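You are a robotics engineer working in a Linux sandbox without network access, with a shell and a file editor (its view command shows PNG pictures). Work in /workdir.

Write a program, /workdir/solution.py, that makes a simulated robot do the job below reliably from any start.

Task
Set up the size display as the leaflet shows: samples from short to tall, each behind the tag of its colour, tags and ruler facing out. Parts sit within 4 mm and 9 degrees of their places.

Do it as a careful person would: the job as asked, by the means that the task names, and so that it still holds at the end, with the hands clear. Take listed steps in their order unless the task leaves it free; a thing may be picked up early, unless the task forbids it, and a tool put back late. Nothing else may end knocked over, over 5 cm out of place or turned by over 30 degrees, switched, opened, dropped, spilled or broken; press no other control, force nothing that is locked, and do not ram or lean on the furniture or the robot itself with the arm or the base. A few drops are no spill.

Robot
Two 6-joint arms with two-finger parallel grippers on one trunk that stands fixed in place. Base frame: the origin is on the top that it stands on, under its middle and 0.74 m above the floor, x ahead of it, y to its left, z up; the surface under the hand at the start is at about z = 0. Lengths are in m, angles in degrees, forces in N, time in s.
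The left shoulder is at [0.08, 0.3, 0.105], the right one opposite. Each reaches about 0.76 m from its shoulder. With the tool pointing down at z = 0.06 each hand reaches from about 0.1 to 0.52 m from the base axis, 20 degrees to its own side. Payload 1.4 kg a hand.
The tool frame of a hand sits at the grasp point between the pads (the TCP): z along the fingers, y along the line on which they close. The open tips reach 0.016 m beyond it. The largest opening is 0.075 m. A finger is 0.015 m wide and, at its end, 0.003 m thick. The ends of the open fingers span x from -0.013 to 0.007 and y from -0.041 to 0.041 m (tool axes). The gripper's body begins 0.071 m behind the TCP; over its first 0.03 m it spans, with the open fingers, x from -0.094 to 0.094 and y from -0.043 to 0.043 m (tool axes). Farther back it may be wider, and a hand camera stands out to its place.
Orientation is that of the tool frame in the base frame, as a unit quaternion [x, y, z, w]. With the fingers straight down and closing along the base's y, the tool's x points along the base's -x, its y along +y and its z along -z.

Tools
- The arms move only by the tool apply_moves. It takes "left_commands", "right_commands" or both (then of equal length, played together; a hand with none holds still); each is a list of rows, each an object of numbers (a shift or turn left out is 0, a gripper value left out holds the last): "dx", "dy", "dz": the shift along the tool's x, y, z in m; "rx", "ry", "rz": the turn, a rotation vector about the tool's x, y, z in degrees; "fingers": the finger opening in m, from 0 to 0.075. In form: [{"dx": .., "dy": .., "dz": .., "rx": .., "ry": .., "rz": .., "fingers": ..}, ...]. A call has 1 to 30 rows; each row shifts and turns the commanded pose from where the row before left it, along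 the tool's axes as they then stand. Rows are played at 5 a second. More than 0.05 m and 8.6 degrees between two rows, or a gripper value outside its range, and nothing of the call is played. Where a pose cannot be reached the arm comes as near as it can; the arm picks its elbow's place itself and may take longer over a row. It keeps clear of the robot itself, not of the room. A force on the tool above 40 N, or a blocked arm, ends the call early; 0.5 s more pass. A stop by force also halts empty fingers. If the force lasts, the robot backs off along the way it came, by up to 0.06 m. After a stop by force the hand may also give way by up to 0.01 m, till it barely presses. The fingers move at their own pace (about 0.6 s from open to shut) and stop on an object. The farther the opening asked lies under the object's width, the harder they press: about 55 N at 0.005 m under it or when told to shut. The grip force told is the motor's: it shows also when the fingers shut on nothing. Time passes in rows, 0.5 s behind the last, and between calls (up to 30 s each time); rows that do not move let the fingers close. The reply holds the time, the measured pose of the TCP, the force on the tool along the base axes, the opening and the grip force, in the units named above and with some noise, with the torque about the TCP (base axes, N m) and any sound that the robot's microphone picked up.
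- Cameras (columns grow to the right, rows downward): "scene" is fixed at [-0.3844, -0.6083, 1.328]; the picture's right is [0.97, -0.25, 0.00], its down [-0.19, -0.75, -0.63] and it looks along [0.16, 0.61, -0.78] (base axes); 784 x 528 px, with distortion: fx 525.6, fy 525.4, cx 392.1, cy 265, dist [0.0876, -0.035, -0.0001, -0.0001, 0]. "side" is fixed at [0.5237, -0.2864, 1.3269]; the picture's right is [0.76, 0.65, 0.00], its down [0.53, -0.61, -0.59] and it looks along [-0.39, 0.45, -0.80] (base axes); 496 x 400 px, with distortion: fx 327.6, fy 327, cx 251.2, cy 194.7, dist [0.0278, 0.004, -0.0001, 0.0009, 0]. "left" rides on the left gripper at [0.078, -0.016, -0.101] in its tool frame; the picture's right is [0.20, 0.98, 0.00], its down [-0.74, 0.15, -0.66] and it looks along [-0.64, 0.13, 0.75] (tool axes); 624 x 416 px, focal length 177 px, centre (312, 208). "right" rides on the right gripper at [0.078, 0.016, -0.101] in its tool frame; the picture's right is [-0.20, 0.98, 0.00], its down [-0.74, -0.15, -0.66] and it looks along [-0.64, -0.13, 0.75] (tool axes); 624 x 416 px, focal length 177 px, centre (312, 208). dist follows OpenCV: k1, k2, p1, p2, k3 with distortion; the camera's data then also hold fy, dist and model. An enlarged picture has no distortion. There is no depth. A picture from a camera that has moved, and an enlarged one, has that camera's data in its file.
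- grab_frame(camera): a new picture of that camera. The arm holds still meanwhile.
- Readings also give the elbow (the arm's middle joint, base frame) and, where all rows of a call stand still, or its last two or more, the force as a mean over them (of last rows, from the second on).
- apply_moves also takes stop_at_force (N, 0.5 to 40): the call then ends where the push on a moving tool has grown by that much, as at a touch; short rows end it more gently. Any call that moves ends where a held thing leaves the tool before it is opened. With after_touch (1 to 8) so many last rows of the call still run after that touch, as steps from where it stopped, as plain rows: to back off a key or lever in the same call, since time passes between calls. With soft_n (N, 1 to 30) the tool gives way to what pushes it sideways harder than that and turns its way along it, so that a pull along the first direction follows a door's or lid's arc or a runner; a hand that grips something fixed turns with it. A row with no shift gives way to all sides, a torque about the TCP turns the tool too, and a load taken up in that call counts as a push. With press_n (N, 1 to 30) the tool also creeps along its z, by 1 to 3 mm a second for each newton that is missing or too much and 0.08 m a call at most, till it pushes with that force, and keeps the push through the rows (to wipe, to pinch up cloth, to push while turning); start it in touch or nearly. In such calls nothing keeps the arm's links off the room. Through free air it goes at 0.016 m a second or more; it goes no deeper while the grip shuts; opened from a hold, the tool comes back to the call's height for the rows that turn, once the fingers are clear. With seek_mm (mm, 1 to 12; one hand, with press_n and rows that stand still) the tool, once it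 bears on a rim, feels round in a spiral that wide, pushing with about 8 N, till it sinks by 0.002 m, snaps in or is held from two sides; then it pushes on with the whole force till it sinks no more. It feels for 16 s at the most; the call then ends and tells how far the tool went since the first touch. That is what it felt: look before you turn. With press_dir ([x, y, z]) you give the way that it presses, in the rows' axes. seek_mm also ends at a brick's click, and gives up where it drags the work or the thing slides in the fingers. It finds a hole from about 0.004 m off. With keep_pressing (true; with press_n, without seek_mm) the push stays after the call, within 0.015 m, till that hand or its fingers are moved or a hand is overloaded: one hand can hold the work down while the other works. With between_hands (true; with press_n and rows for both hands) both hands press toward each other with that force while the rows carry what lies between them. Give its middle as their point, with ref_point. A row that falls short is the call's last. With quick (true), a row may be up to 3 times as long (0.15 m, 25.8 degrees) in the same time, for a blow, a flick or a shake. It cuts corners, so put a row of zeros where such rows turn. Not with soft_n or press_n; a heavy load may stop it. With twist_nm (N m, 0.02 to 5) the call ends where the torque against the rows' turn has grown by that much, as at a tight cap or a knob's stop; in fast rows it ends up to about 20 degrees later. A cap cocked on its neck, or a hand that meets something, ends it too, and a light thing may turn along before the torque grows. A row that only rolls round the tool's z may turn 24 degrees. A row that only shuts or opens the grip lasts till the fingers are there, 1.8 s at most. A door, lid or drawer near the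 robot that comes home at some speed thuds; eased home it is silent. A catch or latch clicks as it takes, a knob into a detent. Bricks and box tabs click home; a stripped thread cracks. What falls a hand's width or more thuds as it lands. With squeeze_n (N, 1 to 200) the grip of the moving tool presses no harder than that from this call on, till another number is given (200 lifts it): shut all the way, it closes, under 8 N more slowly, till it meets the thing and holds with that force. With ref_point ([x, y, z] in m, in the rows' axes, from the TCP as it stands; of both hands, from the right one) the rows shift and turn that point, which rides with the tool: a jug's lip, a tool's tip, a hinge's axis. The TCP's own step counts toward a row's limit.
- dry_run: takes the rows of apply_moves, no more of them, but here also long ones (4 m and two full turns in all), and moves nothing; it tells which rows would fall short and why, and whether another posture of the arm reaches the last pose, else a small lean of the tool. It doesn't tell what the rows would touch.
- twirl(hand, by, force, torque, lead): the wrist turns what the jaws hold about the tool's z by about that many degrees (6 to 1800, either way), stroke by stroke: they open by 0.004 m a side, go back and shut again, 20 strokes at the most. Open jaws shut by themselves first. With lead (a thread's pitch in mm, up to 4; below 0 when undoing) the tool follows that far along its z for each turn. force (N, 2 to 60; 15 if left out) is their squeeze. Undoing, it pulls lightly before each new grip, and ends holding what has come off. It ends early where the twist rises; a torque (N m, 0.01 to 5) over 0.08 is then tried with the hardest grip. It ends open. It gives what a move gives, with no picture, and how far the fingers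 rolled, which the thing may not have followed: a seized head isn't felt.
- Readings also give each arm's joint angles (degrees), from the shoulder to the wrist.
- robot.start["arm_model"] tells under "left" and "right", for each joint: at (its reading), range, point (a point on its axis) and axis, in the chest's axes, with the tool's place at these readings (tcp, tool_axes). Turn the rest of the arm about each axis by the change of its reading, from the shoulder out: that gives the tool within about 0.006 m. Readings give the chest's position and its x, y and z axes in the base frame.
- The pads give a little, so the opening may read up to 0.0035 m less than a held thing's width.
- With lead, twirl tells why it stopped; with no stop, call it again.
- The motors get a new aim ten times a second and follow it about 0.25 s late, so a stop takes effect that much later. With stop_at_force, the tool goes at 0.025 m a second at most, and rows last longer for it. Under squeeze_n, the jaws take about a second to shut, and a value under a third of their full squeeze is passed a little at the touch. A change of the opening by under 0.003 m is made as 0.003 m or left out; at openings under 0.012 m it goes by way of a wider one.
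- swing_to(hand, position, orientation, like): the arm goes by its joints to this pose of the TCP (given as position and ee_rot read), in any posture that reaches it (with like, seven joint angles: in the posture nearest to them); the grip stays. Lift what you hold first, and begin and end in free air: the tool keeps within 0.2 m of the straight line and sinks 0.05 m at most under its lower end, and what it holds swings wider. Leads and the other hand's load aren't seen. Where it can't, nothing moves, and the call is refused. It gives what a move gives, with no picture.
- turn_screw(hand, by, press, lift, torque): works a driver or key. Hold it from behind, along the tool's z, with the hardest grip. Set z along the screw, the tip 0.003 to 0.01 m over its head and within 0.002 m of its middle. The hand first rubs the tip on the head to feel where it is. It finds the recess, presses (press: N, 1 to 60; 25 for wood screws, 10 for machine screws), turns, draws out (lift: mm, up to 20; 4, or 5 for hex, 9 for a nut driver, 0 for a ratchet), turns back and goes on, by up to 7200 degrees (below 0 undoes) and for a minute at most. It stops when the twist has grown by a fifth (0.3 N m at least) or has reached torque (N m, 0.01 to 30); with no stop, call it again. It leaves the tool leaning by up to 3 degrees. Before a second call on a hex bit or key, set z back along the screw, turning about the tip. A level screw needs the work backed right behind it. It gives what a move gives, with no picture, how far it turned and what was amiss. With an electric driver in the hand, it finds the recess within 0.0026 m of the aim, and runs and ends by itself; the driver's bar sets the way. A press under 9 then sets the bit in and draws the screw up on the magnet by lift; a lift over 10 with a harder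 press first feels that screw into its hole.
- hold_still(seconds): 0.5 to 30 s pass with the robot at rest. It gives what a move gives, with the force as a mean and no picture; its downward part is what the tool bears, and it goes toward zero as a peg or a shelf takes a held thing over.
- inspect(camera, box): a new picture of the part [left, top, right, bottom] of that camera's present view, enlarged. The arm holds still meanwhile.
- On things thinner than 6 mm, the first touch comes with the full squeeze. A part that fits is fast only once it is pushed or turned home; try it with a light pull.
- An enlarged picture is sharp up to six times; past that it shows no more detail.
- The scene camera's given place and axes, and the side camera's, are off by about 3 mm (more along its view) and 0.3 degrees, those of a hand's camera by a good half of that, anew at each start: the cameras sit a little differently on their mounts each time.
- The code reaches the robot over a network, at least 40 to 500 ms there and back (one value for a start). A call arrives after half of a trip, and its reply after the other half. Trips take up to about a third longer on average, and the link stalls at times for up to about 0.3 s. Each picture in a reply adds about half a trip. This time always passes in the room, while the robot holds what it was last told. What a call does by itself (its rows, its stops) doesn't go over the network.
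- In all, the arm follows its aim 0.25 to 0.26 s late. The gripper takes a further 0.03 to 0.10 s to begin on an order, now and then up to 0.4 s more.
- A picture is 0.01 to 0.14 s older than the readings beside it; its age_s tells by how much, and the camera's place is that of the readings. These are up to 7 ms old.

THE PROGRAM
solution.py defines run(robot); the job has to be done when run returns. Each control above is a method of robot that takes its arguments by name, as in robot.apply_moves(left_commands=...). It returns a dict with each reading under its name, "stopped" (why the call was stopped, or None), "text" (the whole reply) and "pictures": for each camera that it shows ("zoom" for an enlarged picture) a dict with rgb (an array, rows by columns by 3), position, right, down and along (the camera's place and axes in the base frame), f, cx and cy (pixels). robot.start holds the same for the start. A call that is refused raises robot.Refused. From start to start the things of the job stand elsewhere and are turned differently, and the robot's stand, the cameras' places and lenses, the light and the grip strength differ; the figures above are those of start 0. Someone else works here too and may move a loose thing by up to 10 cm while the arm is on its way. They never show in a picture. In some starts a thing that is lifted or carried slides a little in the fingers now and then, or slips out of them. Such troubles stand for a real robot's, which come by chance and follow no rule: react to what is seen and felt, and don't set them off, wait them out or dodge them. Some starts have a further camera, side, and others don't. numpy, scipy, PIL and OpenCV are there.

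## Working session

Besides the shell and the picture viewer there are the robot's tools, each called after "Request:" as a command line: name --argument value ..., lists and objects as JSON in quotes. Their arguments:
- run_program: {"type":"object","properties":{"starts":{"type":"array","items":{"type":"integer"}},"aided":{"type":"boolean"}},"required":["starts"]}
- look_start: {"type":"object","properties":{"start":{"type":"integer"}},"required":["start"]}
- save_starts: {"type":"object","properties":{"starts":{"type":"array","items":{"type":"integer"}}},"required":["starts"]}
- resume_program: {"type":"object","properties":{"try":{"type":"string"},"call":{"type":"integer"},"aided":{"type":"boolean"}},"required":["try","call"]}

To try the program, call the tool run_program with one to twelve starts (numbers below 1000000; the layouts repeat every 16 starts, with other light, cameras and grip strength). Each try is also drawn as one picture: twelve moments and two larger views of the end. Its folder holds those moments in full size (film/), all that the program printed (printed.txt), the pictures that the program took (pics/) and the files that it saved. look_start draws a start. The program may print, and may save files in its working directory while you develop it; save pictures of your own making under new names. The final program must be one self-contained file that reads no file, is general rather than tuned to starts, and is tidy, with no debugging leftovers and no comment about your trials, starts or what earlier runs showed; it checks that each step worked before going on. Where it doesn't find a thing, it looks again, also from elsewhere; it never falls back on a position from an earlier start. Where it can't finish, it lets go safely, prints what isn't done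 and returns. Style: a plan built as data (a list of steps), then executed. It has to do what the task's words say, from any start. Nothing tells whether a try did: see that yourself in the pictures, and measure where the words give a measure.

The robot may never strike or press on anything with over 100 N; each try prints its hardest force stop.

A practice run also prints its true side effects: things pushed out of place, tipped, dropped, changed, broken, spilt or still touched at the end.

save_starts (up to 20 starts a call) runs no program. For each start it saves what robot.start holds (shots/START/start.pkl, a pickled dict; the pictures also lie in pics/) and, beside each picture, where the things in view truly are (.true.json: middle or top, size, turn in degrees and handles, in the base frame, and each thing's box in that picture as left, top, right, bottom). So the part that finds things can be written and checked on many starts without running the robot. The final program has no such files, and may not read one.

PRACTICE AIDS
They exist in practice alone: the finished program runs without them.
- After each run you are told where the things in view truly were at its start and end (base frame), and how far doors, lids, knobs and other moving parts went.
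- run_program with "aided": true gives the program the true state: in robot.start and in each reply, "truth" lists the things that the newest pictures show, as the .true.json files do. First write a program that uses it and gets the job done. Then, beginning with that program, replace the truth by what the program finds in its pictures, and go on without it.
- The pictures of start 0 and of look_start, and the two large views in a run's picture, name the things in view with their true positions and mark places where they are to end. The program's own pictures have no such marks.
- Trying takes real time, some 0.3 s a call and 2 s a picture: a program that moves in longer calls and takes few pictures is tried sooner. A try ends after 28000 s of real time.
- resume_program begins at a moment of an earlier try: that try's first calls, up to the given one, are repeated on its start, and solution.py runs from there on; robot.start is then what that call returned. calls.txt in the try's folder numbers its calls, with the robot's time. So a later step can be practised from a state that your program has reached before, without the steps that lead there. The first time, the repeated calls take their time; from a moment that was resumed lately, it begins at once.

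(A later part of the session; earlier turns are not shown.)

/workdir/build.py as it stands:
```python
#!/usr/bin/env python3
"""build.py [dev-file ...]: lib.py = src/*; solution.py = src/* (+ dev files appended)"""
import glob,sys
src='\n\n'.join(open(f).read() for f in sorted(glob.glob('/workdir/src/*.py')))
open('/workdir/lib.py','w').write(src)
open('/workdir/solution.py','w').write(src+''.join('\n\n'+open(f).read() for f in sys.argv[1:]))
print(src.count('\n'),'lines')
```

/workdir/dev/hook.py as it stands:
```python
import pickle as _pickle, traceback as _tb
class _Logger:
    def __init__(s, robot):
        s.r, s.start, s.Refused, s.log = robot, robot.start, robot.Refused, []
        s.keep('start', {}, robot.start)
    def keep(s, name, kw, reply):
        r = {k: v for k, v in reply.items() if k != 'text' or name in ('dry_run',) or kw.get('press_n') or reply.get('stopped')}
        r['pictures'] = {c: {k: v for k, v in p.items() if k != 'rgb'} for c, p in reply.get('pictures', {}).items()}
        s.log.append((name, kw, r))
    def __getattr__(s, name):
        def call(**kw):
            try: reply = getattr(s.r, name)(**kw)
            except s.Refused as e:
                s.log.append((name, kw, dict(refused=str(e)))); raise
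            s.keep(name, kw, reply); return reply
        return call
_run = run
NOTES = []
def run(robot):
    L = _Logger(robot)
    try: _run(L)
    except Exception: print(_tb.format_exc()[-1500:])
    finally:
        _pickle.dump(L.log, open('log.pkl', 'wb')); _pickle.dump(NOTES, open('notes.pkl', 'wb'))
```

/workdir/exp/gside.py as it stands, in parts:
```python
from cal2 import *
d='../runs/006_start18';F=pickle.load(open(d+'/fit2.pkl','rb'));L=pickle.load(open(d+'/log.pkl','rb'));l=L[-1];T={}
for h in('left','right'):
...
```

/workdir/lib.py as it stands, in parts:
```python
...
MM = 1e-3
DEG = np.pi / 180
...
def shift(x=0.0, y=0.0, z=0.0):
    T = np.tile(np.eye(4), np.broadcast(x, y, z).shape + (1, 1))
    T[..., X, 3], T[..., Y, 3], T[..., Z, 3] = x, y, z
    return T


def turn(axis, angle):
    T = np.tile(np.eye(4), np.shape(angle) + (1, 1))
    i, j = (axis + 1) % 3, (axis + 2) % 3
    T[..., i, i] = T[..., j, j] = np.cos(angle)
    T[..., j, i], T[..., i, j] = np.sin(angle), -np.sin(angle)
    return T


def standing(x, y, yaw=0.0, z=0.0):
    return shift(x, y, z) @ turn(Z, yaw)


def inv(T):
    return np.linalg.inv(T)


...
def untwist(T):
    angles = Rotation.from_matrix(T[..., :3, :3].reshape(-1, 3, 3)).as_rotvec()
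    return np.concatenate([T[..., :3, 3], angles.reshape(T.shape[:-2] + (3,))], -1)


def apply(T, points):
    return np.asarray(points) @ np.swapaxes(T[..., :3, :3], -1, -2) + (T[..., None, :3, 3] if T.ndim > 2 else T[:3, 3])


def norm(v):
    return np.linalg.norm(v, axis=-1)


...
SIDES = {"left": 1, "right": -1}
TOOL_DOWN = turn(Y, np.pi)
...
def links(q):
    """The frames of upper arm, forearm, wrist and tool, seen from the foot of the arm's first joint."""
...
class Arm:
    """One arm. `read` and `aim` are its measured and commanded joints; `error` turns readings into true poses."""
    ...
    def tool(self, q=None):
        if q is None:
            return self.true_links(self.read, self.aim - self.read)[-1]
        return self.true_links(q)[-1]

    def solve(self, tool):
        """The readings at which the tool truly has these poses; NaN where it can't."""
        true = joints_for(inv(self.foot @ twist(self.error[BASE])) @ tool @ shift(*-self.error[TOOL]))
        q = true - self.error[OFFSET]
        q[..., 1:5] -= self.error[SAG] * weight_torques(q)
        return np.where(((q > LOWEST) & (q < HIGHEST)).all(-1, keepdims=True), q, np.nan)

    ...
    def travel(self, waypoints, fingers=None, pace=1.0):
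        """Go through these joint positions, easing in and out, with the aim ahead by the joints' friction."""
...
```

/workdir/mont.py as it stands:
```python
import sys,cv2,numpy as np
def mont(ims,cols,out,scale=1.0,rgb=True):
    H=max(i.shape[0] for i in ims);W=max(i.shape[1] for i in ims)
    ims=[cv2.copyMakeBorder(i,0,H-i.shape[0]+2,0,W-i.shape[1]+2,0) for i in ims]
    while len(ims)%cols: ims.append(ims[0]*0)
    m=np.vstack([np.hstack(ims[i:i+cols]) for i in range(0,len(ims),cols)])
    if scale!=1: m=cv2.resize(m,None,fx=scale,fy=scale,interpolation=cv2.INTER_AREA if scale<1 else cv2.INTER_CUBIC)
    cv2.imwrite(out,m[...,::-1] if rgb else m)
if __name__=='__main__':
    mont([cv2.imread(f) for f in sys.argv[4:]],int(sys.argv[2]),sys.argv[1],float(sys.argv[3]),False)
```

Request:
run_program --starts '[8]'

```text
start 8: the program ran to its end; ended at 200 s after 772 calls; force stops 0; side effects: none; picture: runs/012_start8/film.png
truly, at the start (base frame, m): display board middle [0.458, 0.353, 0.014], turned 87.0 degrees; short ruler middle [0.236, 0.507, 0.087], turned -87.0 degrees; plinth middle [0.418, 0.603, 0.014], turned 145.0 degrees; size tag middle [0.245, 0.298, 0.032], turned -87.0 degrees; plinth middle [0.204, 0.577, 0.014], turned 21.0 degrees; pill capsule middle [0.503, 0.044, 0.034], turned -57.0 degrees; size tag middle [0.237, 0.457, 0.032], turned -87.0 degrees; plinth middle [0.129, 0.409, 0.014], turned -72.0 degrees; match case middle [0.32, 0.38, 0.042], turned 100.0 degrees; size tag middle [0.247, 0.245, 0.032], turned -87.0 degrees; plinth middle [0.283, 0.671, 0.014], turned 145.0 degrees; monocular middle [0.185, 0.141, 0.05], turned -122.0 degrees; size tag middle [0.24, 0.404, 0.032], turned -87.0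 degrees; plinth middle [0.378, 0.801, 0.014], turned -116.0 degrees; penlight middle [0.352, 0.145, 0.066], turned -92.0 degrees; size tag middle [0.242, 0.351, 0.032], turned -87.0 degrees
truly, at the end (base frame, m): display board middle [0.458, 0.353, 0.014], turned 87.0 degrees; short ruler middle [0.236, 0.507, 0.087], turned -87.0 degrees; plinth middle [0.418, 0.603, 0.014], turned 145.0 degrees; size tag middle [0.245, 0.298, 0.032], turned -87.0 degrees; plinth middle [0.204, 0.577, 0.014], turned 21.0 degrees; pill capsule middle [0.503, 0.044, 0.034], turned -57.0 degrees; size tag middle [0.237, 0.457, 0.032], turned -87.0 degrees; plinth middle [0.129, 0.409, 0.014], turned -72.0 degrees; match case middle [0.32, 0.38, 0.042], turned 100.0 degrees; size tag middle [0.247, 0.245, 0.032], turned -87.0 degrees; plinth middle [0.283, 0.671, 0.014], turned 145.0 degrees; monocular middle [0.185, 0.141, 0.05], turned -122.0 degrees; size tag middle [0.24, 0.404, 0.032], turned -87.0 degrees; plinth middle [0.378, 0.801, 0.014], turned -116.0 degrees; penlight middle [0.352, 0.145, 0.066], turned -92.0 degrees; size tag middle [0.242, 0.351, 0.032], turned -87.0 degrees
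```

```bash
cd /workdir && python3 - <<'EOF'
import sys; sys.path.insert(0,'/workdir')
from lib import *
import pickle,re,collections
np.set_printoptions(precision=2,suppress=True,linewidth=170)
N=pickle.load(open('runs/012_start8/notes.pkl','rb'))
c=collections.Counter()
for p,t in N:
    if p is None: continue
    c[re.sub(r'-?[\d.]+','#',t)[:330]]+=1
for k,v in c.most_common(6): print(v,repr(k))
for p,t in N:
    if p is not None and 'short' in t: print(t[:900]); break
for p,t in N[-10:-4]:
    if p is None: print(*t)
EOF
```

```text
351 'every row is in reach'
29 "left hand would fall short: row #, # (row #: the arm would meet the robot's body; short by # m and # degrees; no clear posture reaches the last pose from here; it does with the tool turned by [#, #, #] degrees about the base axes)"
28 "left hand would fall short: row # (row #: the arm would meet the robot's body; short by # m and # degrees; no clear posture reaches the last pose from here; it does with the tool turned by [#, #, #] degrees about the base axes)"
27 "left hand would fall short: row #, #, #, #, #, # (row #: the arm would meet the robot's body; short by # m and # degrees; no clear posture reaches the last pose from here)"
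20 "left hand would fall short: row #, #, # (row #: the arm would meet the robot's body; short by # m and # degrees; no clear posture reaches the last pose from here; it does with the tool turned by [#, #, #] degrees about the base axes)"
20 "left hand would fall short: row #, #, #, # (row #: the arm would meet the robot's body; short by # m and # degrees; no clear posture reaches the last pose from here)"
left hand would fall short: row 29 (row 29: the arm would meet the robot's body; short by 0.003 m and 2.0 degrees; no clear posture reaches the last pose from here; it does with the tool turned by [9.0, 27.0, 11.0] degrees about the base axes)
[-0.17  0.26 -0.43 -0.66 -0.42 -0.21] [-0.23  0.42 -0.01 -0.02 -0.25  0.05] [ 0.6 -0.4 -1.6] [-0.15  0.35  0.1  -0.01 -0.12 -0.02] [ 0.7 -0.5 -0.7] [ 0.22  0.33  0.08  0.09  0.38 -0.  ] [ 1.1 -0.7 -0.2] [ 0.31  0.36  0.13  0.07  0.41 -0.09] [ 1.3 -0.5 -0.1] [ 0.32  0.39  0.17  0.06  0.42 -0.1 ]
[-0.23  0.31 -0.21 -0.49 -0.3  -0.09] [ 0.03  0.55 -0.31 -0.56 -0.33 -0.03] [-0.6 -0.7 -1.2] [-0.    0.34  0.11  0.36  0.19  0.14] [ 2.   0.1 -1.3] [-0.01  0.41  0.04  0.26  0.19  0.13] [ 1.9  0.1 -1.3] [-0.01  0.4   0.07  0.28  0.19  0.13] [ 1.9  0.1 -1.4] [0.02 0.39 0.11 0.3  0.18 0.16]
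[-0.57 -0.21 -0.31 -0.58 -0.41 -0.25] [-0.32 -0.02 -0.16 -0.23 -0.29  0.2 ] [ 0.7  0.4 -0.8] [ 0.03  0.13 -0.16 -0.09 -0.01  0.25] [-0.1 -0.  -0.2] [0.38 0.11 0.13 0.19 0.26 0.21] [-0.5 -0.6  1.1] [0.38 0.19 0.07 0.12 0.26 0.21] [-0.5 -0.6  1.2] [0.38 0.08 0.22 0.26 0.26 0.21]
[-0.81  0.24 -0.2  -0.49 -0.83  0.14] [-0.07  0.35 -0.18 -0.25  0.13  0.01] [ 0.4  0.6 -0.8] [ 0.06  0.26  0.04 -0.03  0.1   0.08] [ 0.4  0.  -1.3] [ 0.06  0.25  0.07 -0.01  0.1   0.08] [ 0.4  0.  -1.4] [ 0.06  0.23  0.08 -0.01  0.1   0.07] [ 0.3  0.  -1.4] [0.07 0.25 0.12 0.04 0.06 0.16]
[-0.36 -0.03 -0.29 -0.56 -0.2  -0.21] [ 0.19  0.04  0.2  -0.43  0.18  0.35] [-1.2 -0.9  0.7] [0.06 0.04 0.25 0.13 0.11 0.4 ] [0.9 0.1 1.5] [0.06 0.04 0.25 0.13 0.11 0.4 ] [0.9 0.1 1.5] [0.06 0.03 0.28 0.11 0.11 0.4 ] [0.9 0.1 1.6] [ 0.04 -0.01  0.32  0.1   0.1   0.39]
[-0.5   0.2  -0.14 -0.31 -0.41 -0.09] [ 0.14  0.22 -0.02 -0.11 -0.17 -0.12] [ 0.9 -0.3 -0.7] [ 0.16  0.26  0.05 -0.09 -0.04 -0.15] [ 0.9 -0.8 -0.5] [ 0.1   0.32  0.12  0.02 -0.01  0.01] [ 0.8 -0.5 -0.5] [ 0.1   0.23  0.04 -0.07 -0.01  0.01] [ 0.8 -0.5 -0.5] [ 0.13  0.25  0.07 -0.05 -0.02 -0.02]
```

```bash
cd /workdir && python3 - <<'EOF'
import sys; sys.path.insert(0,'/workdir')
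from lib import *
import pickle,re,collections
import matplotlib; matplotlib.use('Agg'); import matplotlib.pyplot as plt
EOF
python3 - <<'EOF'
import sys; sys.path.insert(0,'/workdir')
from lib import *
import pickle,re,collections
np.set_printoptions(precision=2,suppress=True,linewidth=170)
N=[n for n in pickle.load(open('/workdir/runs/012_start8/notes.pkl','rb')) if n[0] is not None]
why=collections.Counter();free=[];hit=[];far=[]
for i,(p,t) in enumerate(N):
    m=re.search(r'\(row (\d+): ([^;]*);',t)
    if not m: free+=list(p[8:]);continue
    k=int(m[1]);why[m[2]]+=1
    free+=list(p[8:k]);hit.append(p[k]);far.append(i%4==3)
print(why);free=np.array(free);hit=np.array(hit);far=np.array(far)
pickle.dump((free,hit,far),open('/workdir/tmp/selfcol.pkl','wb'))
for q in hit[~far][:30]:
    T=links(q)[-1];print((q/DEG).round(),'r %.3f z %.3f tilt %.0f'%(np.hypot(*T[:2,3]),T[2,3]+.105,180-(q[1]+q[2]+q[3])/DEG))
print(len(free),len(hit),far.sum())
EOF
```

```text
Counter({"the arm would meet the robot's body": 349})
[-48.   8. 130.  76.   3.  82.] r 0.130 z 0.026 tilt -34
[-14. -65. 144.  82.  30. -38.] r 0.116 z 0.119 tilt 19
[-52. -37. 136.  61.   7. -16.] r 0.158 z 0.102 tilt 20
[-105.  -65.  137.   80.   -8.  -72.] r 0.099 z 0.126 tilt 28
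[104. -70. 140.  73. -17.  22.] r 0.106 z 0.125 tilt 36
[ -2. -53. 142.  74.  -7.   9.] r 0.083 z 0.086 tilt 16
[-49. -41. 139.  61.  28. -16.] r 0.162 z 0.114 tilt 21
[ 15. -42. 137.  64. -20.  -6.] r 0.144 z 0.108 tilt 21
[142. -37. 136.  58. -12. -13.] r 0.171 z 0.102 tilt 23
[ 26. -28. 135.  78.  -0. -40.] r 0.095 z 0.087 tilt -6
[-113.  -50.  136.   66.   -9.   -2.] r 0.132 z 0.120 tilt 28
[-97. -47. 146.  69.  -1.  84.] r 0.131 z 0.070 tilt 12
[-31. -39. 136.  57. -12. -12.] r 0.172 z 0.104 tilt 26
[  7. -17. 135.  79.  -5.  13.] r 0.078 z 0.079 tilt -18
[ 66. -48. 137.  77.  22.  22.] r 0.097 z 0.107 tilt 14
[ 79. -35. 137.  55.   7.  -5.] r 0.175 z 0.090 tilt 23
[132. -74. 149.  63.  15.  63.] r 0.137 z 0.106 tilt 42
[-113.  -26.  143.   61.   10.  -34.] r 0.135 z 0.050 tilt 2
[ 25. -11. 137.  78.   8.  59.] r 0.084 z 0.056 tilt -24
[142. -36. 134.  73. -17.  -9.] r 0.117 z 0.104 tilt 9
[-92. -58. 134.  72.   3.  -9.] r 0.111 z 0.135 tilt 32
[124.   6. 129.  79.  -1.  27.] r 0.102 z 0.060 tilt -33
[ 44.  -1. 131.  78.  20.  51.] r 0.108 z 0.056 tilt -27
[-55. -30. 151.  58. -34.  28.] r 0.144 z 0.059 tilt 1
[ 19. -50. 143.  74.  22. -21.] r 0.109 z 0.097 tilt 13
[-131.  -16.  136.   73.   13.  -19.] r 0.112 z 0.071 tilt -12
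[  7. -36. 131.  76.   9.   1.] r 0.110 z 0.115 tilt 9
[ 65. -60. 156.  59.  -6.  90.] r 0.154 z 0.058 tilt 25
[108. -39. 134.  66.  -7.  -8.] r 0.144 z 0.111 tilt 20
[-83. -58. 134.  73.  -5.  -3.] r 0.107 z 0.137 tilt 32
13388 349 86Traceback (most recent call last):
  File "<stdin>", line 4, in <module>
ModuleNotFoundError: No module named 'matplotlib'
```

```bash
cd /workdir && cat > dev/selfcol.py <<'EOF'
import sys; sys.path.insert(0,'/workdir')
from lib import *
import pickle
from scipy.optimize import minimize
np.set_printoptions(precision=1,suppress=True,linewidth=170)
free,hit,far=pickle.load(open('/workdir/tmp/selfcol.pkl','rb'))
F=[(13,(1,8),3,1.5),(3,(-8,8),3.5,2),(-9,(-19,-6,7),4.5,3),(-22,(-30,-12,5),7,6),(-37,(-46,-28,-12,2),10,9),(-58,(-86,-65,-44,-23,-2),14,13)]
S=[(x,s*(25+t),z,r) for z,xs,r,t in F for x in xs for s in(-1,1)]+[(x,y,-80,17) for x in(-80,-55,-30,-5) for y in(-30,0,30)]+[(-44,0,z,36) for z in(-115,-150,-185)]+[(40,-8,-115,15)]
S=np.array(S)*MM
def seg(P,a,b):
    d=b-a;t=np.clip(((P-a)*d).sum(-1)/(d*d).sum(-1),0,1);return norm(P-a-t[...,None]*d)
Q=np.vstack([free,hit]);y=np.r_[np.zeros(len(free)),np.ones(len(hit))]>0
U,Fo,W,T=links(Q);P=apply(T,S[:,:3])
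def dist(x,PP=P,U=U,Fo=Fo,T=T,parts=False):
    x=x*MM
    cam=apply(T,x[None,:3]);A=np.concatenate([PP,cam],1);r=np.r_[S[:,3],x[3]]
    d1=(seg(A,apply(U,[[x[10],0,0]]),apply(U,[[x[10],0,.264]]))-r-x[4])
    d2=(seg(A,np.array([x[11],0,-.2]),np.array([x[11],0,x[6]]))-r-x[5])
    d3=(seg(A,np.array([-.06+x[9],-.3,-.2]),np.array([-.06+x[9],-.3,.6]))-r-x[7])
    d4=(seg(A,np.array([-.06,-.3,-.2]),np.array([-.06,-.3,-.105+x[12]]))-r-x[8])
    D=np.stack([d1,d2,d3,d4],1)/MM
    return D if parts else D.min((1,2))
x0=np.array([78,-16,-101,30,45,55,0,35,70,0,0,0,40.])
d=dist(x0);k=(y|(d<30));k[np.random.default_rng(0).random(len(k))<.5]&=y[np.random.default_rng(0).random(len(k))<.5]
def loss(x):
    d=dist(x,P[k],U[k],Fo[k],T[k]);return np.logaddexp(0,np.where(y[k],d,-d)/2)@np.where(y[k],3,1)+((x-x0)**2).sum()/300
x=minimize(loss,x0,method='Powell',options=dict(maxfev=2500,xtol=.02)).x;print(x)
d=dist(x);D=dist(x,parts=True)
print('hit d pct',np.percentile(d[y],[5,25,50,75,90,97,100]));print('free d pct',np.percentile(d[~y],[0,.1,.3,1,2,5]))
import collections
print(collections.Counter((int(np.unravel_index(a.argmin(),a.shape)[0]),int(np.unravel_index(a.argmin(),a.shape)[1])) for a in D[y]).most_common(14))
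for i in np.flatnonzero(y&(d>6))[:14]: print((Q[i]/DEG).round(),d[i].round(),np.unravel_index(D[i].argmin(),D[i].shape),T[i,:3,3]/MM+[60,300,105])
print()
for i in np.flatnonzero(~y&(d<-6))[:14]: print((Q[i]/DEG).round(),d[i].round(),np.unravel_index(D[i].argmin(),D[i].shape),T[i,:3,3]/MM+[60,300,105])
EOF
time python3 dev/selfcol.py | sed 's/np.int64//g'
```

```text
[  68.2  -18.7 -129.5   28.    44.1  153.5 -170.5   30.8   48.1  -47.2    4.   -16.5   70.8]
hit d pct [-21.3 -10.1  -6.   -2.8   0.7   5.1  16.1]
free d pct [-53.  -22.4 -13.1  -4.6  -1.1   5. ]
[((0, 54), 123), ((1, 2), 20), ((1, 3), 19), ((2, 28), 16), ((0, 19), 16), ((0, 37), 11), ((2, 29), 11), ((0, 27), 11), ((1, 1), 9), ((3, 28), 7), ((0, 36), 7), ((2, 54), 7), ((0, 32), 6), ((0, 26), 6)]
[-88. -40. 156.  41. -12. -54.] 6.0 ((1), (18)) [ 65.8 129.6  20.6]
[-92. -33. 138.  51.  -2.  -1.] 6.0 ((0), (54)) [ 49.1 115.4  83. ]
[ -99.   -2.  126.   74.  -13. -101.] 16.0 ((3), (37)) [ 36.2 122.5  45.1]
[-107.  -10.  115.   79.   -8.  -63.] 7.0 ((2), (29)) [ 19.4 111.  117.6]
[-106.  -14.  125.   63.    6.  -29.] 13.0 ((2), (29)) [ 43.3 103.5  88.7]
[ 91.   4. 124.  79.   8.  60.] 8.0 ((1), (3)) [ 71.4 434.8  58.1]
[-107.  -14.  119.   70.   -3.    7.] 8.0 ((2), (28)) [ -7.8 126.8 114.5]
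[-106.  -12.  115.   77.   10.   38.] 12.0 ((2), (28)) [ 12.4 123.9 124.5]

[ -8.  -1. 133.  68.  -2.  19.] -9.0 ((1), (3)) [171.3 264.9  38.6]
[ -8.  -0. 135.  68.  -2.  20.] -18.0 ((1), (3)) [163.2 265.2  33.3]
[ -8.   1. 136.  67.  -2.  21.] -27.0 ((1), (3)) [154.9 265.4  28.5]
[ -8.   2. 138.  67.  -2.  21.] -36.0 ((1), (3)) [146.4 265.7  24. ]
[-105.  -12.  107.   74.    2.  -45.] -13.0 ((2), (29)) [ 38.7  68.2 160.2]
[ -2. -51. 140.  75.  -6.   9.] -8.0 ((0), (54)) [143.1 271.5  94.8]
[121.   3. 129.  67.   2.  56.] -6.0 ((1), (3)) [  5.1 446.5  26.8]
[ 25. -11. 135.  79.   8.  56.] -9.0 ((1), (3)) [147.2 326.2  60.9]
[-98. -21. 117.  53.   3.   3.] -9.0 ((2), (28)) [ 32.1  41.  153.1]
[124.   5. 127.  79.  -1.  26.] -9.0 ((1), (1)) [ 19.4 400.3  63.2]
[-84.  16. 106.  82. -11.  15.] -7.0 ((3), (28)) [ 39.2 101.9  82.5]
[ 19. -46. 138.  74.  20. -18.] -10.0 ((0), (54)) [121.6 395.4 111.5]
[ 19. -48. 140.  74.  21. -19.] -14.0 ((0), (54)) [113.9 397.3 104.1]
[-94. -12. 110.  58.  -3. -18.] -11.0 ((2), (28)) [ 46.4  24.6 150.4]
real	1m21.538s
user	1m21.570s
sys	0m0.156s
```

```bash
cd /workdir && cat > dev/dry2.py <<'EOF'
import re
def run(robot):
    arms={h:Arm(robot,h) for h in SIDES}
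    for a in arms.values():
        T=a.tool();up=a.solve(shift(z=.03)@T)
        a.travel([up if np.isfinite(up).all() else a.read,np.array([0,-30,90,85,0,0])*DEG],fingers=.05)
    def ok(a,T,f):
        q=a.solve(T)
        if np.isnan(q).any(): return '.'
        mid=np.array([q[0]/DEG,-20,95,80,q[4]/DEG,q[5]/DEG])*DEG
        path=np.vstack([np.linspace(a.aim,mid,6),np.linspace(mid,q,7)[1:]])
        tools=links(path)[-1];steps=untwist(inv(tools[:-1])@tools[1:])
        rows=[dict(zip(("dx","dy","dz","rx","ry","rz"),map(float,s/[1,1,1,DEG,DEG,DEG]))) for s in steps];rows[0]['fingers']=f
        t=robot.dry_run(**{a.hand+'_commands':rows})['text'];good='11 (' not in t
        NOTES.append((a.hand,q,f,good,t));return 'O' if good else 'x'
    for name,x,y,z,yaws,f in [('tag1',.155,.309,.048,(95,-85),.02),('tag1w',.155,.309,.048,(95,),.07),('tag1e',.155,.309,.048,(5,),.046),('tag2',.16,.256,.048,(95,-85),.02),('tag3',.164,.203,.048,(95,-85),.02),
            ('rul',.153,.359,.15,(95,-85,5),.02),('p12',.156,.294,.028,(72,-18,-108),.055),('p5',.15,.364,.028,(116,26,-64),.055),('p3',-.022,.228,.028,(-86,-176,94),.055),
            ('m4',.133,.232,.07,(-130,-90,-45,0,45),.045),('m5',.087,.04,.07,(-180,-135,-90,-45,0),.045),('p12b',.091,.067,.028,(-26,-116,154),.055)]:
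        for yaw in yaws:
            print(name,yaw,''.join(ok(arms['left'],standing(x,y,yaw*DEG,z)@turn(Y,-t*DEG)@TOOL_DOWN,f) for t in range(-60,61,10)))
EOF
python3 build.py dev/dry2.py dev/hook.py
```

```text
211 lines
```

Request:
run_program --starts '[8]' --aided true

```text
start 8: the program ran to its end; ended at 42 s after 286 calls; force stops 0; side effects: none; picture: runs/013_start8/film.png
truly, at the start (base frame, m): display board middle [0.458, 0.353, 0.014], turned 87.0 degrees; short ruler middle [0.236, 0.507, 0.087], turned -87.0 degrees; plinth middle [0.418, 0.603, 0.014], turned 145.0 degrees; size tag middle [0.245, 0.298, 0.032], turned -87.0 degrees; plinth middle [0.204, 0.577, 0.014], turned 21.0 degrees; pill capsule middle [0.503, 0.044, 0.034], turned -57.0 degrees; size tag middle [0.237, 0.457, 0.032], turned -87.0 degrees; plinth middle [0.129, 0.409, 0.014], turned -72.0 degrees; match case middle [0.32, 0.38, 0.042], turned 100.0 degrees; size tag middle [0.247, 0.245, 0.032], turned -87.0 degrees; plinth middle [0.283, 0.671, 0.014], turned 145.0 degrees; monocular middle [0.185, 0.141, 0.05], turned -122.0 degrees; size tag middle [0.24, 0.404, 0.032], turned -87.0 degrees; plinth middle [0.378, 0.801, 0.014], turned -116.0 degrees; penlight middle [0.352, 0.145, 0.066], turned -92.0 degrees; size tag middle [0.242, 0.351, 0.032], turned -87.0 degrees
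truly, at the end (base frame, m): display board middle [0.458, 0.353, 0.014], turned 87.0 degrees; short ruler middle [0.236, 0.507, 0.087], turned -87.0 degrees; plinth middle [0.418, 0.603, 0.014], turned 145.0 degrees; size tag middle [0.245, 0.298, 0.032], turned -87.0 degrees; plinth middle [0.204, 0.577, 0.014], turned 21.0 degrees; pill capsule middle [0.503, 0.044, 0.034], turned -57.0 degrees; size tag middle [0.237, 0.457, 0.032], turned -87.0 degrees; plinth middle [0.129, 0.409, 0.014], turned -72.0 degrees; match case middle [0.32, 0.38, 0.042], turned 100.0 degrees; size tag middle [0.247, 0.245, 0.032], turned -87.0 degrees; plinth middle [0.283, 0.671, 0.014], turned 145.0 degrees; monocular middle [0.185, 0.141, 0.05], turned -122.0 degrees; size tag middle [0.24, 0.404, 0.032], turned -87.0 degrees; plinth middle [0.378, 0.801, 0.014], turned -116.0 degrees; penlight middle [0.352, 0.145, 0.066], turned -92.0 degrees; size tag middle [0.242, 0.351, 0.032], turned -87.0 degrees
tag1 95 xxxxxxxxx....
tag1 -85 xxxxxxxxx....
tag1w 95 xxxxxxxxx....
tag1e 5 OOOOxxxxxxx..
tag2 95 xxxxxxxx.....
tag2 -85 OOOOOOxxxxx..
tag3 95 OOxxxx.......
tag3 -85 .OOOOOOOOOOOO
rul 95 .............
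rul -85 .............
rul 5 .......OOOO..
p12 72 OOOOxxxxxx...
p12 -18 OOOxxxxxxxx..
p12 -108 xxxxxxxxx....
p5 116 xxxxxxxxxx...
p5 26 OOOOxxxxxxx..
p5 -64 OOOOxxxxx....
p3 -86 xxxxxOOxx....
p3 -176 .......xxxxx.
p3 94 xxx..........
m4 -130 xxxxxxxxxx...
m4 -90 .xOxOOxxxxx..
m4 -45 ..OOOxxxxxx..
m4 0 .OOOOOOxxxx..
m4 45 OOxxxxxxx....
m5 -180 xxxxxxxOOO...
m5 -135 ...xxxxxOOOOO
m5 -90 ....OOOOOOOOx
m5 -45 ....OOOOOOOOO
m5 0 OOOOOOOxxxxx.
p12b -26 .OOOOOOOOOOxx
p12b -116 ..xxxxxxOOOOO
p12b 154 xxxxxxO......
```

```bash
cd /workdir && cat runs/013_start8/printed.txt | paste - - - 
```

```text
tag1 95 xxxxxxxxx....	tag1 -85 xxxxxxxxx....	tag1w 95 xxxxxxxxx....
tag1e 5 OOOOxxxxxxx..	tag2 95 xxxxxxxx.....	tag2 -85 OOOOOOxxxxx..
tag3 95 OOxxxx.......	tag3 -85 .OOOOOOOOOOOO	rul 95 .............
rul -85 .............	rul 5 .......OOOO..	p12 72 OOOOxxxxxx...
p12 -18 OOOxxxxxxxx..	p12 -108 xxxxxxxxx....	p5 116 xxxxxxxxxx...
p5 26 OOOOxxxxxxx..	p5 -64 OOOOxxxxx....	p3 -86 xxxxxOOxx....
p3 -176 .......xxxxx.	p3 94 xxx..........	m4 -130 xxxxxxxxxx...
m4 -90 .xOxOOxxxxx..	m4 -45 ..OOOxxxxxx..	m4 0 .OOOOOOxxxx..
m4 45 OOxxxxxxx....	m5 -180 xxxxxxxOOO...	m5 -135 ...xxxxxOOOOO
m5 -90 ....OOOOOOOOx	m5 -45 ....OOOOOOOOO	m5 0 OOOOOOOxxxxx.
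p12b -26 .OOOOOOOOOOxx	p12b -116 ..xxxxxxOOOOO	p12b 154 xxxxxxO......
```

```bash
cd /workdir && cat > dev/selfcol.py <<'EOF'
import sys; sys.path.insert(0,'/workdir')
from lib import *
import pickle,collections
np.set_printoptions(precision=1,suppress=True,linewidth=170)
free,hit,far=pickle.load(open('/workdir/tmp/selfcol.pkl','rb'))
N=pickle.load(open('/workdir/runs/013_start8/notes.pkl','rb'))
free=np.vstack([free]+[n[1] for n in N if n[3]]);hit=np.vstack([hit]+[n[1] for n in N if not n[3]])
F=[(13,(1,8),3,1.5),(3,(-8,8),3.5,2),(-9,(-19,-6,7),4.5,3),(-22,(-30,-12,5),7,6),(-37,(-46,-28,-12,2),10,9),(-58,(-86,-65,-44,-23,-2),14,13)]
def spheres(h): return np.array([(x,s*(h+t),z,r) for z,xs,r,t in F for x in xs for s in(-1,1)]+[(x,y,-80,17) for x in(-80,-55,-30,-5) for y in(-30,0,30)]+[(-44,0,z,36) for z in(-115,-150,-185)]+[(40,-8,-115,15)])*MM
def seg(P,a,b):
    d=b-a;t=np.clip(((P-a)*d).sum(-1)/(d*d).sum(-1),0,1);return norm(P-a-t[...,None]*d)
def box(P,c,h):
    d=abs(P-c)-h;return norm(np.maximum(d,0))+np.minimum(d.max(-1),0)
Q=np.vstack([free,hit]);y=np.r_[np.zeros(len(free)),np.ones(len(hit))]>0
U,Fo,W,T=links(Q);UT=inv(U)@T;YT=turn(Z,-Q[:,0])@T
def dist(x,k,parts=False):
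    x=x*MM;S=np.vstack([spheres(x[19]),x[:4]]);r=S[:,3];A=apply(T[k],S[:,:3])
    d1=box(apply(UT[k],S[:,:3]),[x[4],0,.132],[x[5],x[6],.132])
    d2=box(apply(YT[k],S[:,:3]),[x[7],0,-.1],[x[8],x[9],.1+x[10]])
    d3=seg(A,np.array([-.06+x[11],-.3,-.2]),np.array([-.06+x[11],-.3,.6]))-x[12]
    d4=seg(A,np.array([-.06,-.3,-.2]),np.array([-.06,-.3,-.105+x[13]]))-x[14]
    d5=box(A,[x[15],0,-.2],[x[16],x[17],.095+x[18]])
    D=(np.stack([d1,d2,d3,d4,d5],1)-r)/MM
    return D if parts else D.min((1,2))
x0=np.array([78,-16,-101,30, 0,35,35, 10,45,45,30, 0,35, 40,70, 0,45,100,20, 30.])
al=np.arange(len(Q));d=dist(x0,al);k=np.flatnonzero(y|(d<25))
f=lambda x:np.r_[np.sqrt(np.logaddexp(0,np.where(y[k],1,-1)*dist(x,k)/1.5)*np.where(y[k],2,1)+1e-9),(x-x0)/25]
x=least_squares(f,x0,diff_step=None,x_scale=5,max_nfev=40,loss='soft_l1').x;print(len(k),x)
d=dist(x,al);D=dist(x,al,True)
print('hit d pct',np.percentile(d[y],[5,25,50,75,90,97,100]));print('free d pct',np.percentile(d[~y],[0,.1,.3,1,2,5]))
w=lambda a:tuple(int(v) for v in np.unravel_index(a.argmin(),a.shape))
print(collections.Counter(w(a) for a in D[y]).most_common(14))
for i in np.flatnonzero(y&(d>6))[:12]: print((Q[i]/DEG).round(),d[i].round(),w(D[i]),T[i,:3,3]/MM+[60,300,105])
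print()
for i in np.flatnonzero(~y&(d<-6))[:12]: print((Q[i]/DEG).round(),d[i].round(),w(D[i]),T[i,:3,3]/MM+[60,300,105])
EOF
time python3 dev/selfcol.py
```

```text
4410 [  83.   -21.6 -123.2   12.5    4.2   39.2   25.9   15.8   50.8   20.7   43.4  -52.6   30.4   70.6   55.3   -0.4   44.8  129.8   54.4   33.6]
hit d pct [-28.8 -12.6  -5.6  -0.7   3.5   8.   20.4]
free d pct [-21.   -9.5  -5.6  -1.2   1.7   7.9]
[((0, 54), 132), ((1, 49), 61), ((1, 47), 38), ((1, 37), 20), ((2, 38), 15), ((2, 54), 12), ((1, 27), 11), ((4, 1), 10), ((3, 28), 10), ((4, 3), 9), ((1, 46), 9), ((3, 38), 8), ((2, 29), 8), ((1, 44), 8)]
[-89. -22. 122.  40. -12.  25.] 20.0 (3, 3) [ 12.5   6.4 162.5]
[104. -70. 140.  73. -17.  22.] 8.0 (1, 37) [100.5 397.6 125.3]
[142. -37. 136.  58. -12. -13.] 6.0 (0, 54) [-58.  423.8 101.7]
[ 26. -28. 135.  78.  -0. -40.] 9.0 (1, 47) [129.9 364.8  86.7]
[ -1. -43. 133.  82. -14. -62.] 6.0 (1, 26) [156.3 294.7 111.4]
[-44. -40. 139.  68.  -6. -34.] 9.0 (0, 54) [152.8 220.2  83.9]
[ 51.  -0. 136.  69.   0.  10.] 7.0 (0, 54) [124.8 368.1  33.8]
[-100.   -3.  106.   76.    2.   32.] 6.0 (2, 41) [  6.2  81.3 128. ]
[-41. -36. 133.  65.  25.   9.] 7.0 (0, 54) [209.8 253.7 117.6]
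[ 55. -37. 135.  84. -21.   6.] 7.0 (1, 37) [148.1 313.1 117.4]
[-91. -18. 131.  50. -20.   1.] 14.0 (3, 15) [-2.3 87.4 83.1]
[-75. -31. 129.  85.   3.  42.] 8.0 (1, 27) [ 63.2 208.2 115.3]

[-105.  -12.  107.   74.    2.  -45.] -9.0 (2, 29) [ 38.7  68.2 160.2]
[ -2. -51. 140.  75.  -6.   9.] -12.0 (1, 37) [143.1 271.5  94.8]
[132. -71. 146.  64.  14.  60.] -7.0 (1, 49) [-34.2 398.3 112.1]
[-92.   6. 119.  79.  -8. -69.] -7.0 (3, 40) [ 71.4 132.3  57.7]
[-95.   7. 120.  79.  -8. -72.] -7.0 (3, 40) [ 64.5 135.7  51.7]
[-128.  -63.  146.   66.    7.   71.] -9.0 (1, 49) [-39.4 206.2 100.8]
[-84.  13. 100.  57. -12.  12.] -7.0 (3, 2) [ 52.3 -27.1  80.8]
[ 89.  11. 121.  79.  -6.   3.] -7.0 (4, 1) [ 82.8 429.6  61.1]
[-95. -29. 144.  28.  -8. -29.] -8.0 (3, 4) [36.4 46.9 71.6]
[-98. -30. 146.  25.  -9. -31.] -14.0 (3, 9) [22.7 48.2 64.3]
[ 31. -57. 156.  60. -30.  59.] -8.0 (1, 50) [205.5 253.4  74. ]
[ 31. -59. 159.  59. -31.  62.] -13.0 (1, 50) [204.8 248.7  67.6]
real	0m31.327s
user	0m32.347s
sys	0m0.280s
```

```bash
cd /workdir
cat > dev/load.py <<'EOF'
import sys,glob,pickle,os; sys.path.insert(0,'/workdir')
from lib import *
from mont import mont
np.set_printoptions(precision=3,suppress=True,linewidth=170)
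def load(d):
    L=pickle.load(open(d+'/log.pkl','rb'));files=sorted(f for f in glob.glob(d+'/pics/*.png') if not os.path.basename(f).startswith('000_'))
    files.sort(key=lambda f:int(os.path.basename(f).split('_')[0]));it=iter(files)
    for i,(n,kw,r) in enumerate(L):
        for c,p in r.get('pictures',{}).items():
            p['file']=f'{d}/pics/000_{c}.png' if i==0 else next(it)
    return L
def rgb(p): return cv2.imread(p['file'])[...,::-1].copy()
def sdir(n): return glob.glob(f'/workdir/runs/01[01]_start{32+n}')[0]
def truth_of(L):
    out=[]
    for n,kw,r in L:
        for t in r.get('truth',[]) or []:
            if not any(o['name']==t['name'] and norm(np.subtract(o['centre'],t['centre']))<.01 for o in out): out.append(t)
    return out
EOF
python3 - <<'EOF'
import sys; sys.path.insert(0,'/workdir/dev')
from load import *
ims=[]
for n in range(16):
    L=load(sdir(n));P=[r['pictures']['left'] for _,_,r in L[1:] if 'left' in r.get('pictures',{})]
    ims.append(rgb(P[3]))
mont(ims,4,'/workdir/tmp/a.png',.75)
print(set(t['name'] for n in range(16) for t in truth_of(load(sdir(n)))))
EOF
```

```text
{'short ruler', 'match case', 'key light', 'top rail', 'light box base', 'pill capsule', 'size tag', 'penlight', 'light bar', 'diffuser panel', 'tag rack', 'monocular', 'plinth', 'display board'}
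```

View /workdir/tmp/a.png

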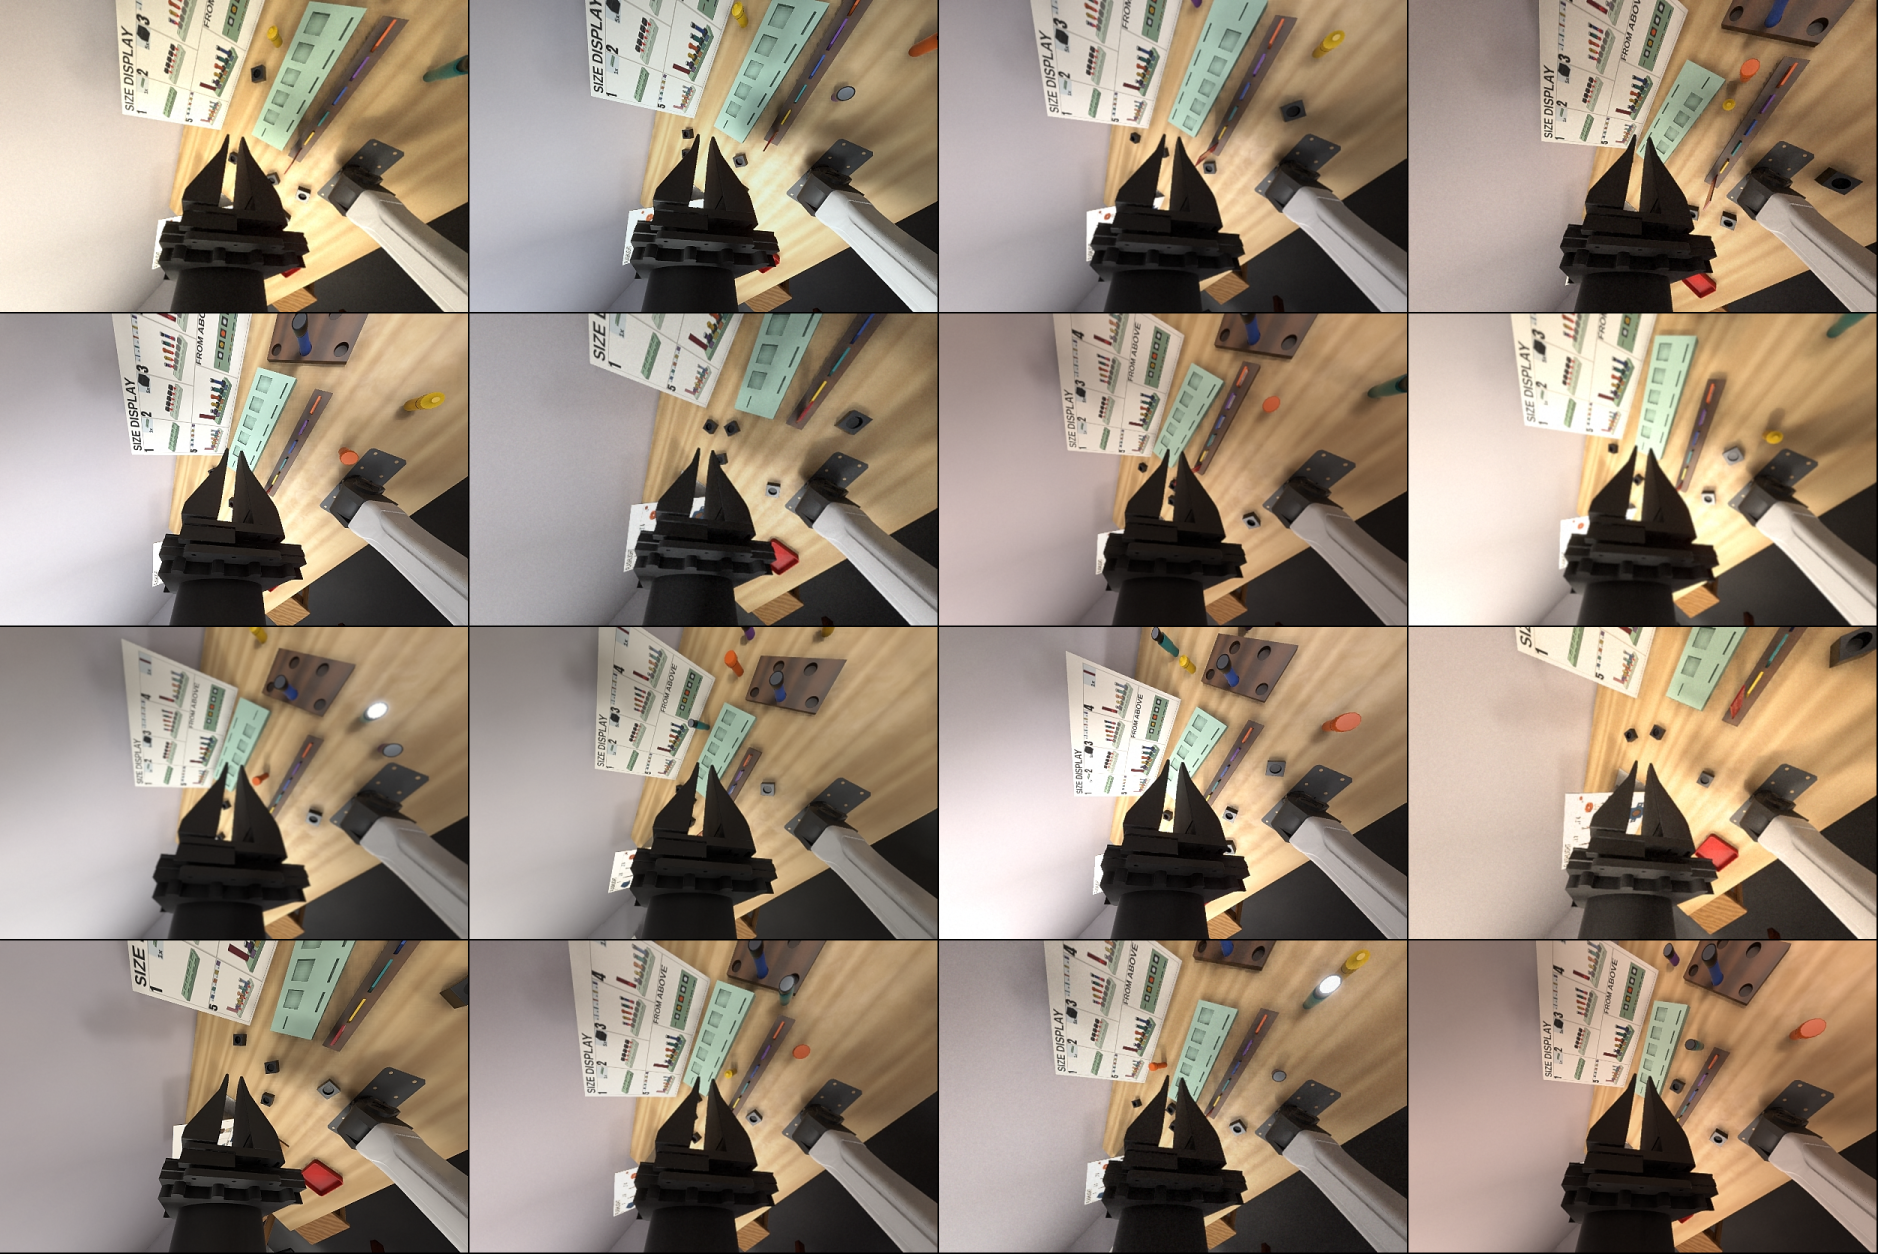

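```bash
cd /workdir && python3 - <<'EOF'
import sys; sys.path.insert(0,'/workdir/dev')
from load import *
for n in (0,3,8,12):
  T=truth_of(load(sdir(n)))
  for t in T:
    if t['name'] in('tag rack','short ruler','top rail','light box base','light bar','diffuser panel') and (n==0 or t['name'] in('tag rack','short ruler')): print(n,{k:v for k,v in t.items() if k not in('box',)})
EOF
python3 mont.py tmp/a.png 3 1 runs/010_start32/pics/0{25,26,30,31}_zoom.png runs/010_start35/pics/0{30,31}_zoom.png
```

```text
0 {'name': 'short ruler', 'centre': [0.207, 0.309, 0.087], 'size': [0.028, 0.003, 0.165], 'yaw': -90.0, 'tilt': 1, 'foot_top_z': [0.004, 0.169]}
3 {'name': 'short ruler', 'centre': [0.153, 0.359, 0.087], 'size': [0.028, 0.003, 0.165], 'yaw': -85.0, 'tilt': 1, 'foot_top_z': [0.004, 0.169]}
8 {'name': 'short ruler', 'centre': [0.236, 0.507, 0.087], 'size': [0.028, 0.003, 0.165], 'yaw': -87.0, 'tilt': 1, 'foot_top_z': [0.004, 0.169]}
8 {'name': 'tag rack', 'centre': [0.241, 0.372, 0.012], 'size': [0.32, 0.04, 0.024], 'yaw': -87.0, 'tilt': 0, 'foot_top_z': [0.0, 0.024]}
12 {'name': 'short ruler', 'centre': [0.209, 0.182, 0.087], 'size': [0.028, 0.003, 0.165], 'yaw': -90.0, 'tilt': 1, 'foot_top_z': [0.004, 0.169]}[ WARN:0@0.008] global loadsave.cpp:275 findDecoder imread_('runs/010_start32/pics/025_zoom.png'): can't open/read file: check file path/integrity
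[ WARN:0@0.019] global loadsave.cpp:275 findDecoder imread_('runs/010_start32/pics/030_zoom.png'): can't open/read file: check file path/integrity
[ WARN:0@0.019] global loadsave.cpp:275 findDecoder imread_('runs/010_start32/pics/031_zoom.png'): can't open/read file: check file path/integrity
[ WARN:0@0.019] global loadsave.cpp:275 findDecoder imread_('runs/010_start35/pics/030_zoom.png'): can't open/read file: check file path/integrity
Traceback (most recent call last):
  File "/workdir/mont.py", line 10, in <module>
    mont([cv2.imread(f) for f in sys.argv[4:]],int(sys.argv[2]),sys.argv[1],float(sys.argv[3]),False)
    ~~~~^^^^^^^^^^^^^^^^^^^^^^^^^^^^^^^^^^^^^^^^^^^^^^^^^^^^^^^^^^^^^^^^^^^^^^^^^^^^^^^^^^^^^^^^^^^^^
  File "/workdir/mont.py", line 3, in mont
    H=max(i.shape[0] for i in ims);W=max(i.shape[1] for i in ims)
  File "/workdir/mont.py", line 3, in <genexpr>
    H=max(i.shape[0] for i in ims);W=max(i.shape[1] for i in ims)
          ^^^^^^^
AttributeError: 'NoneType' object has no attribute 'shape'
```

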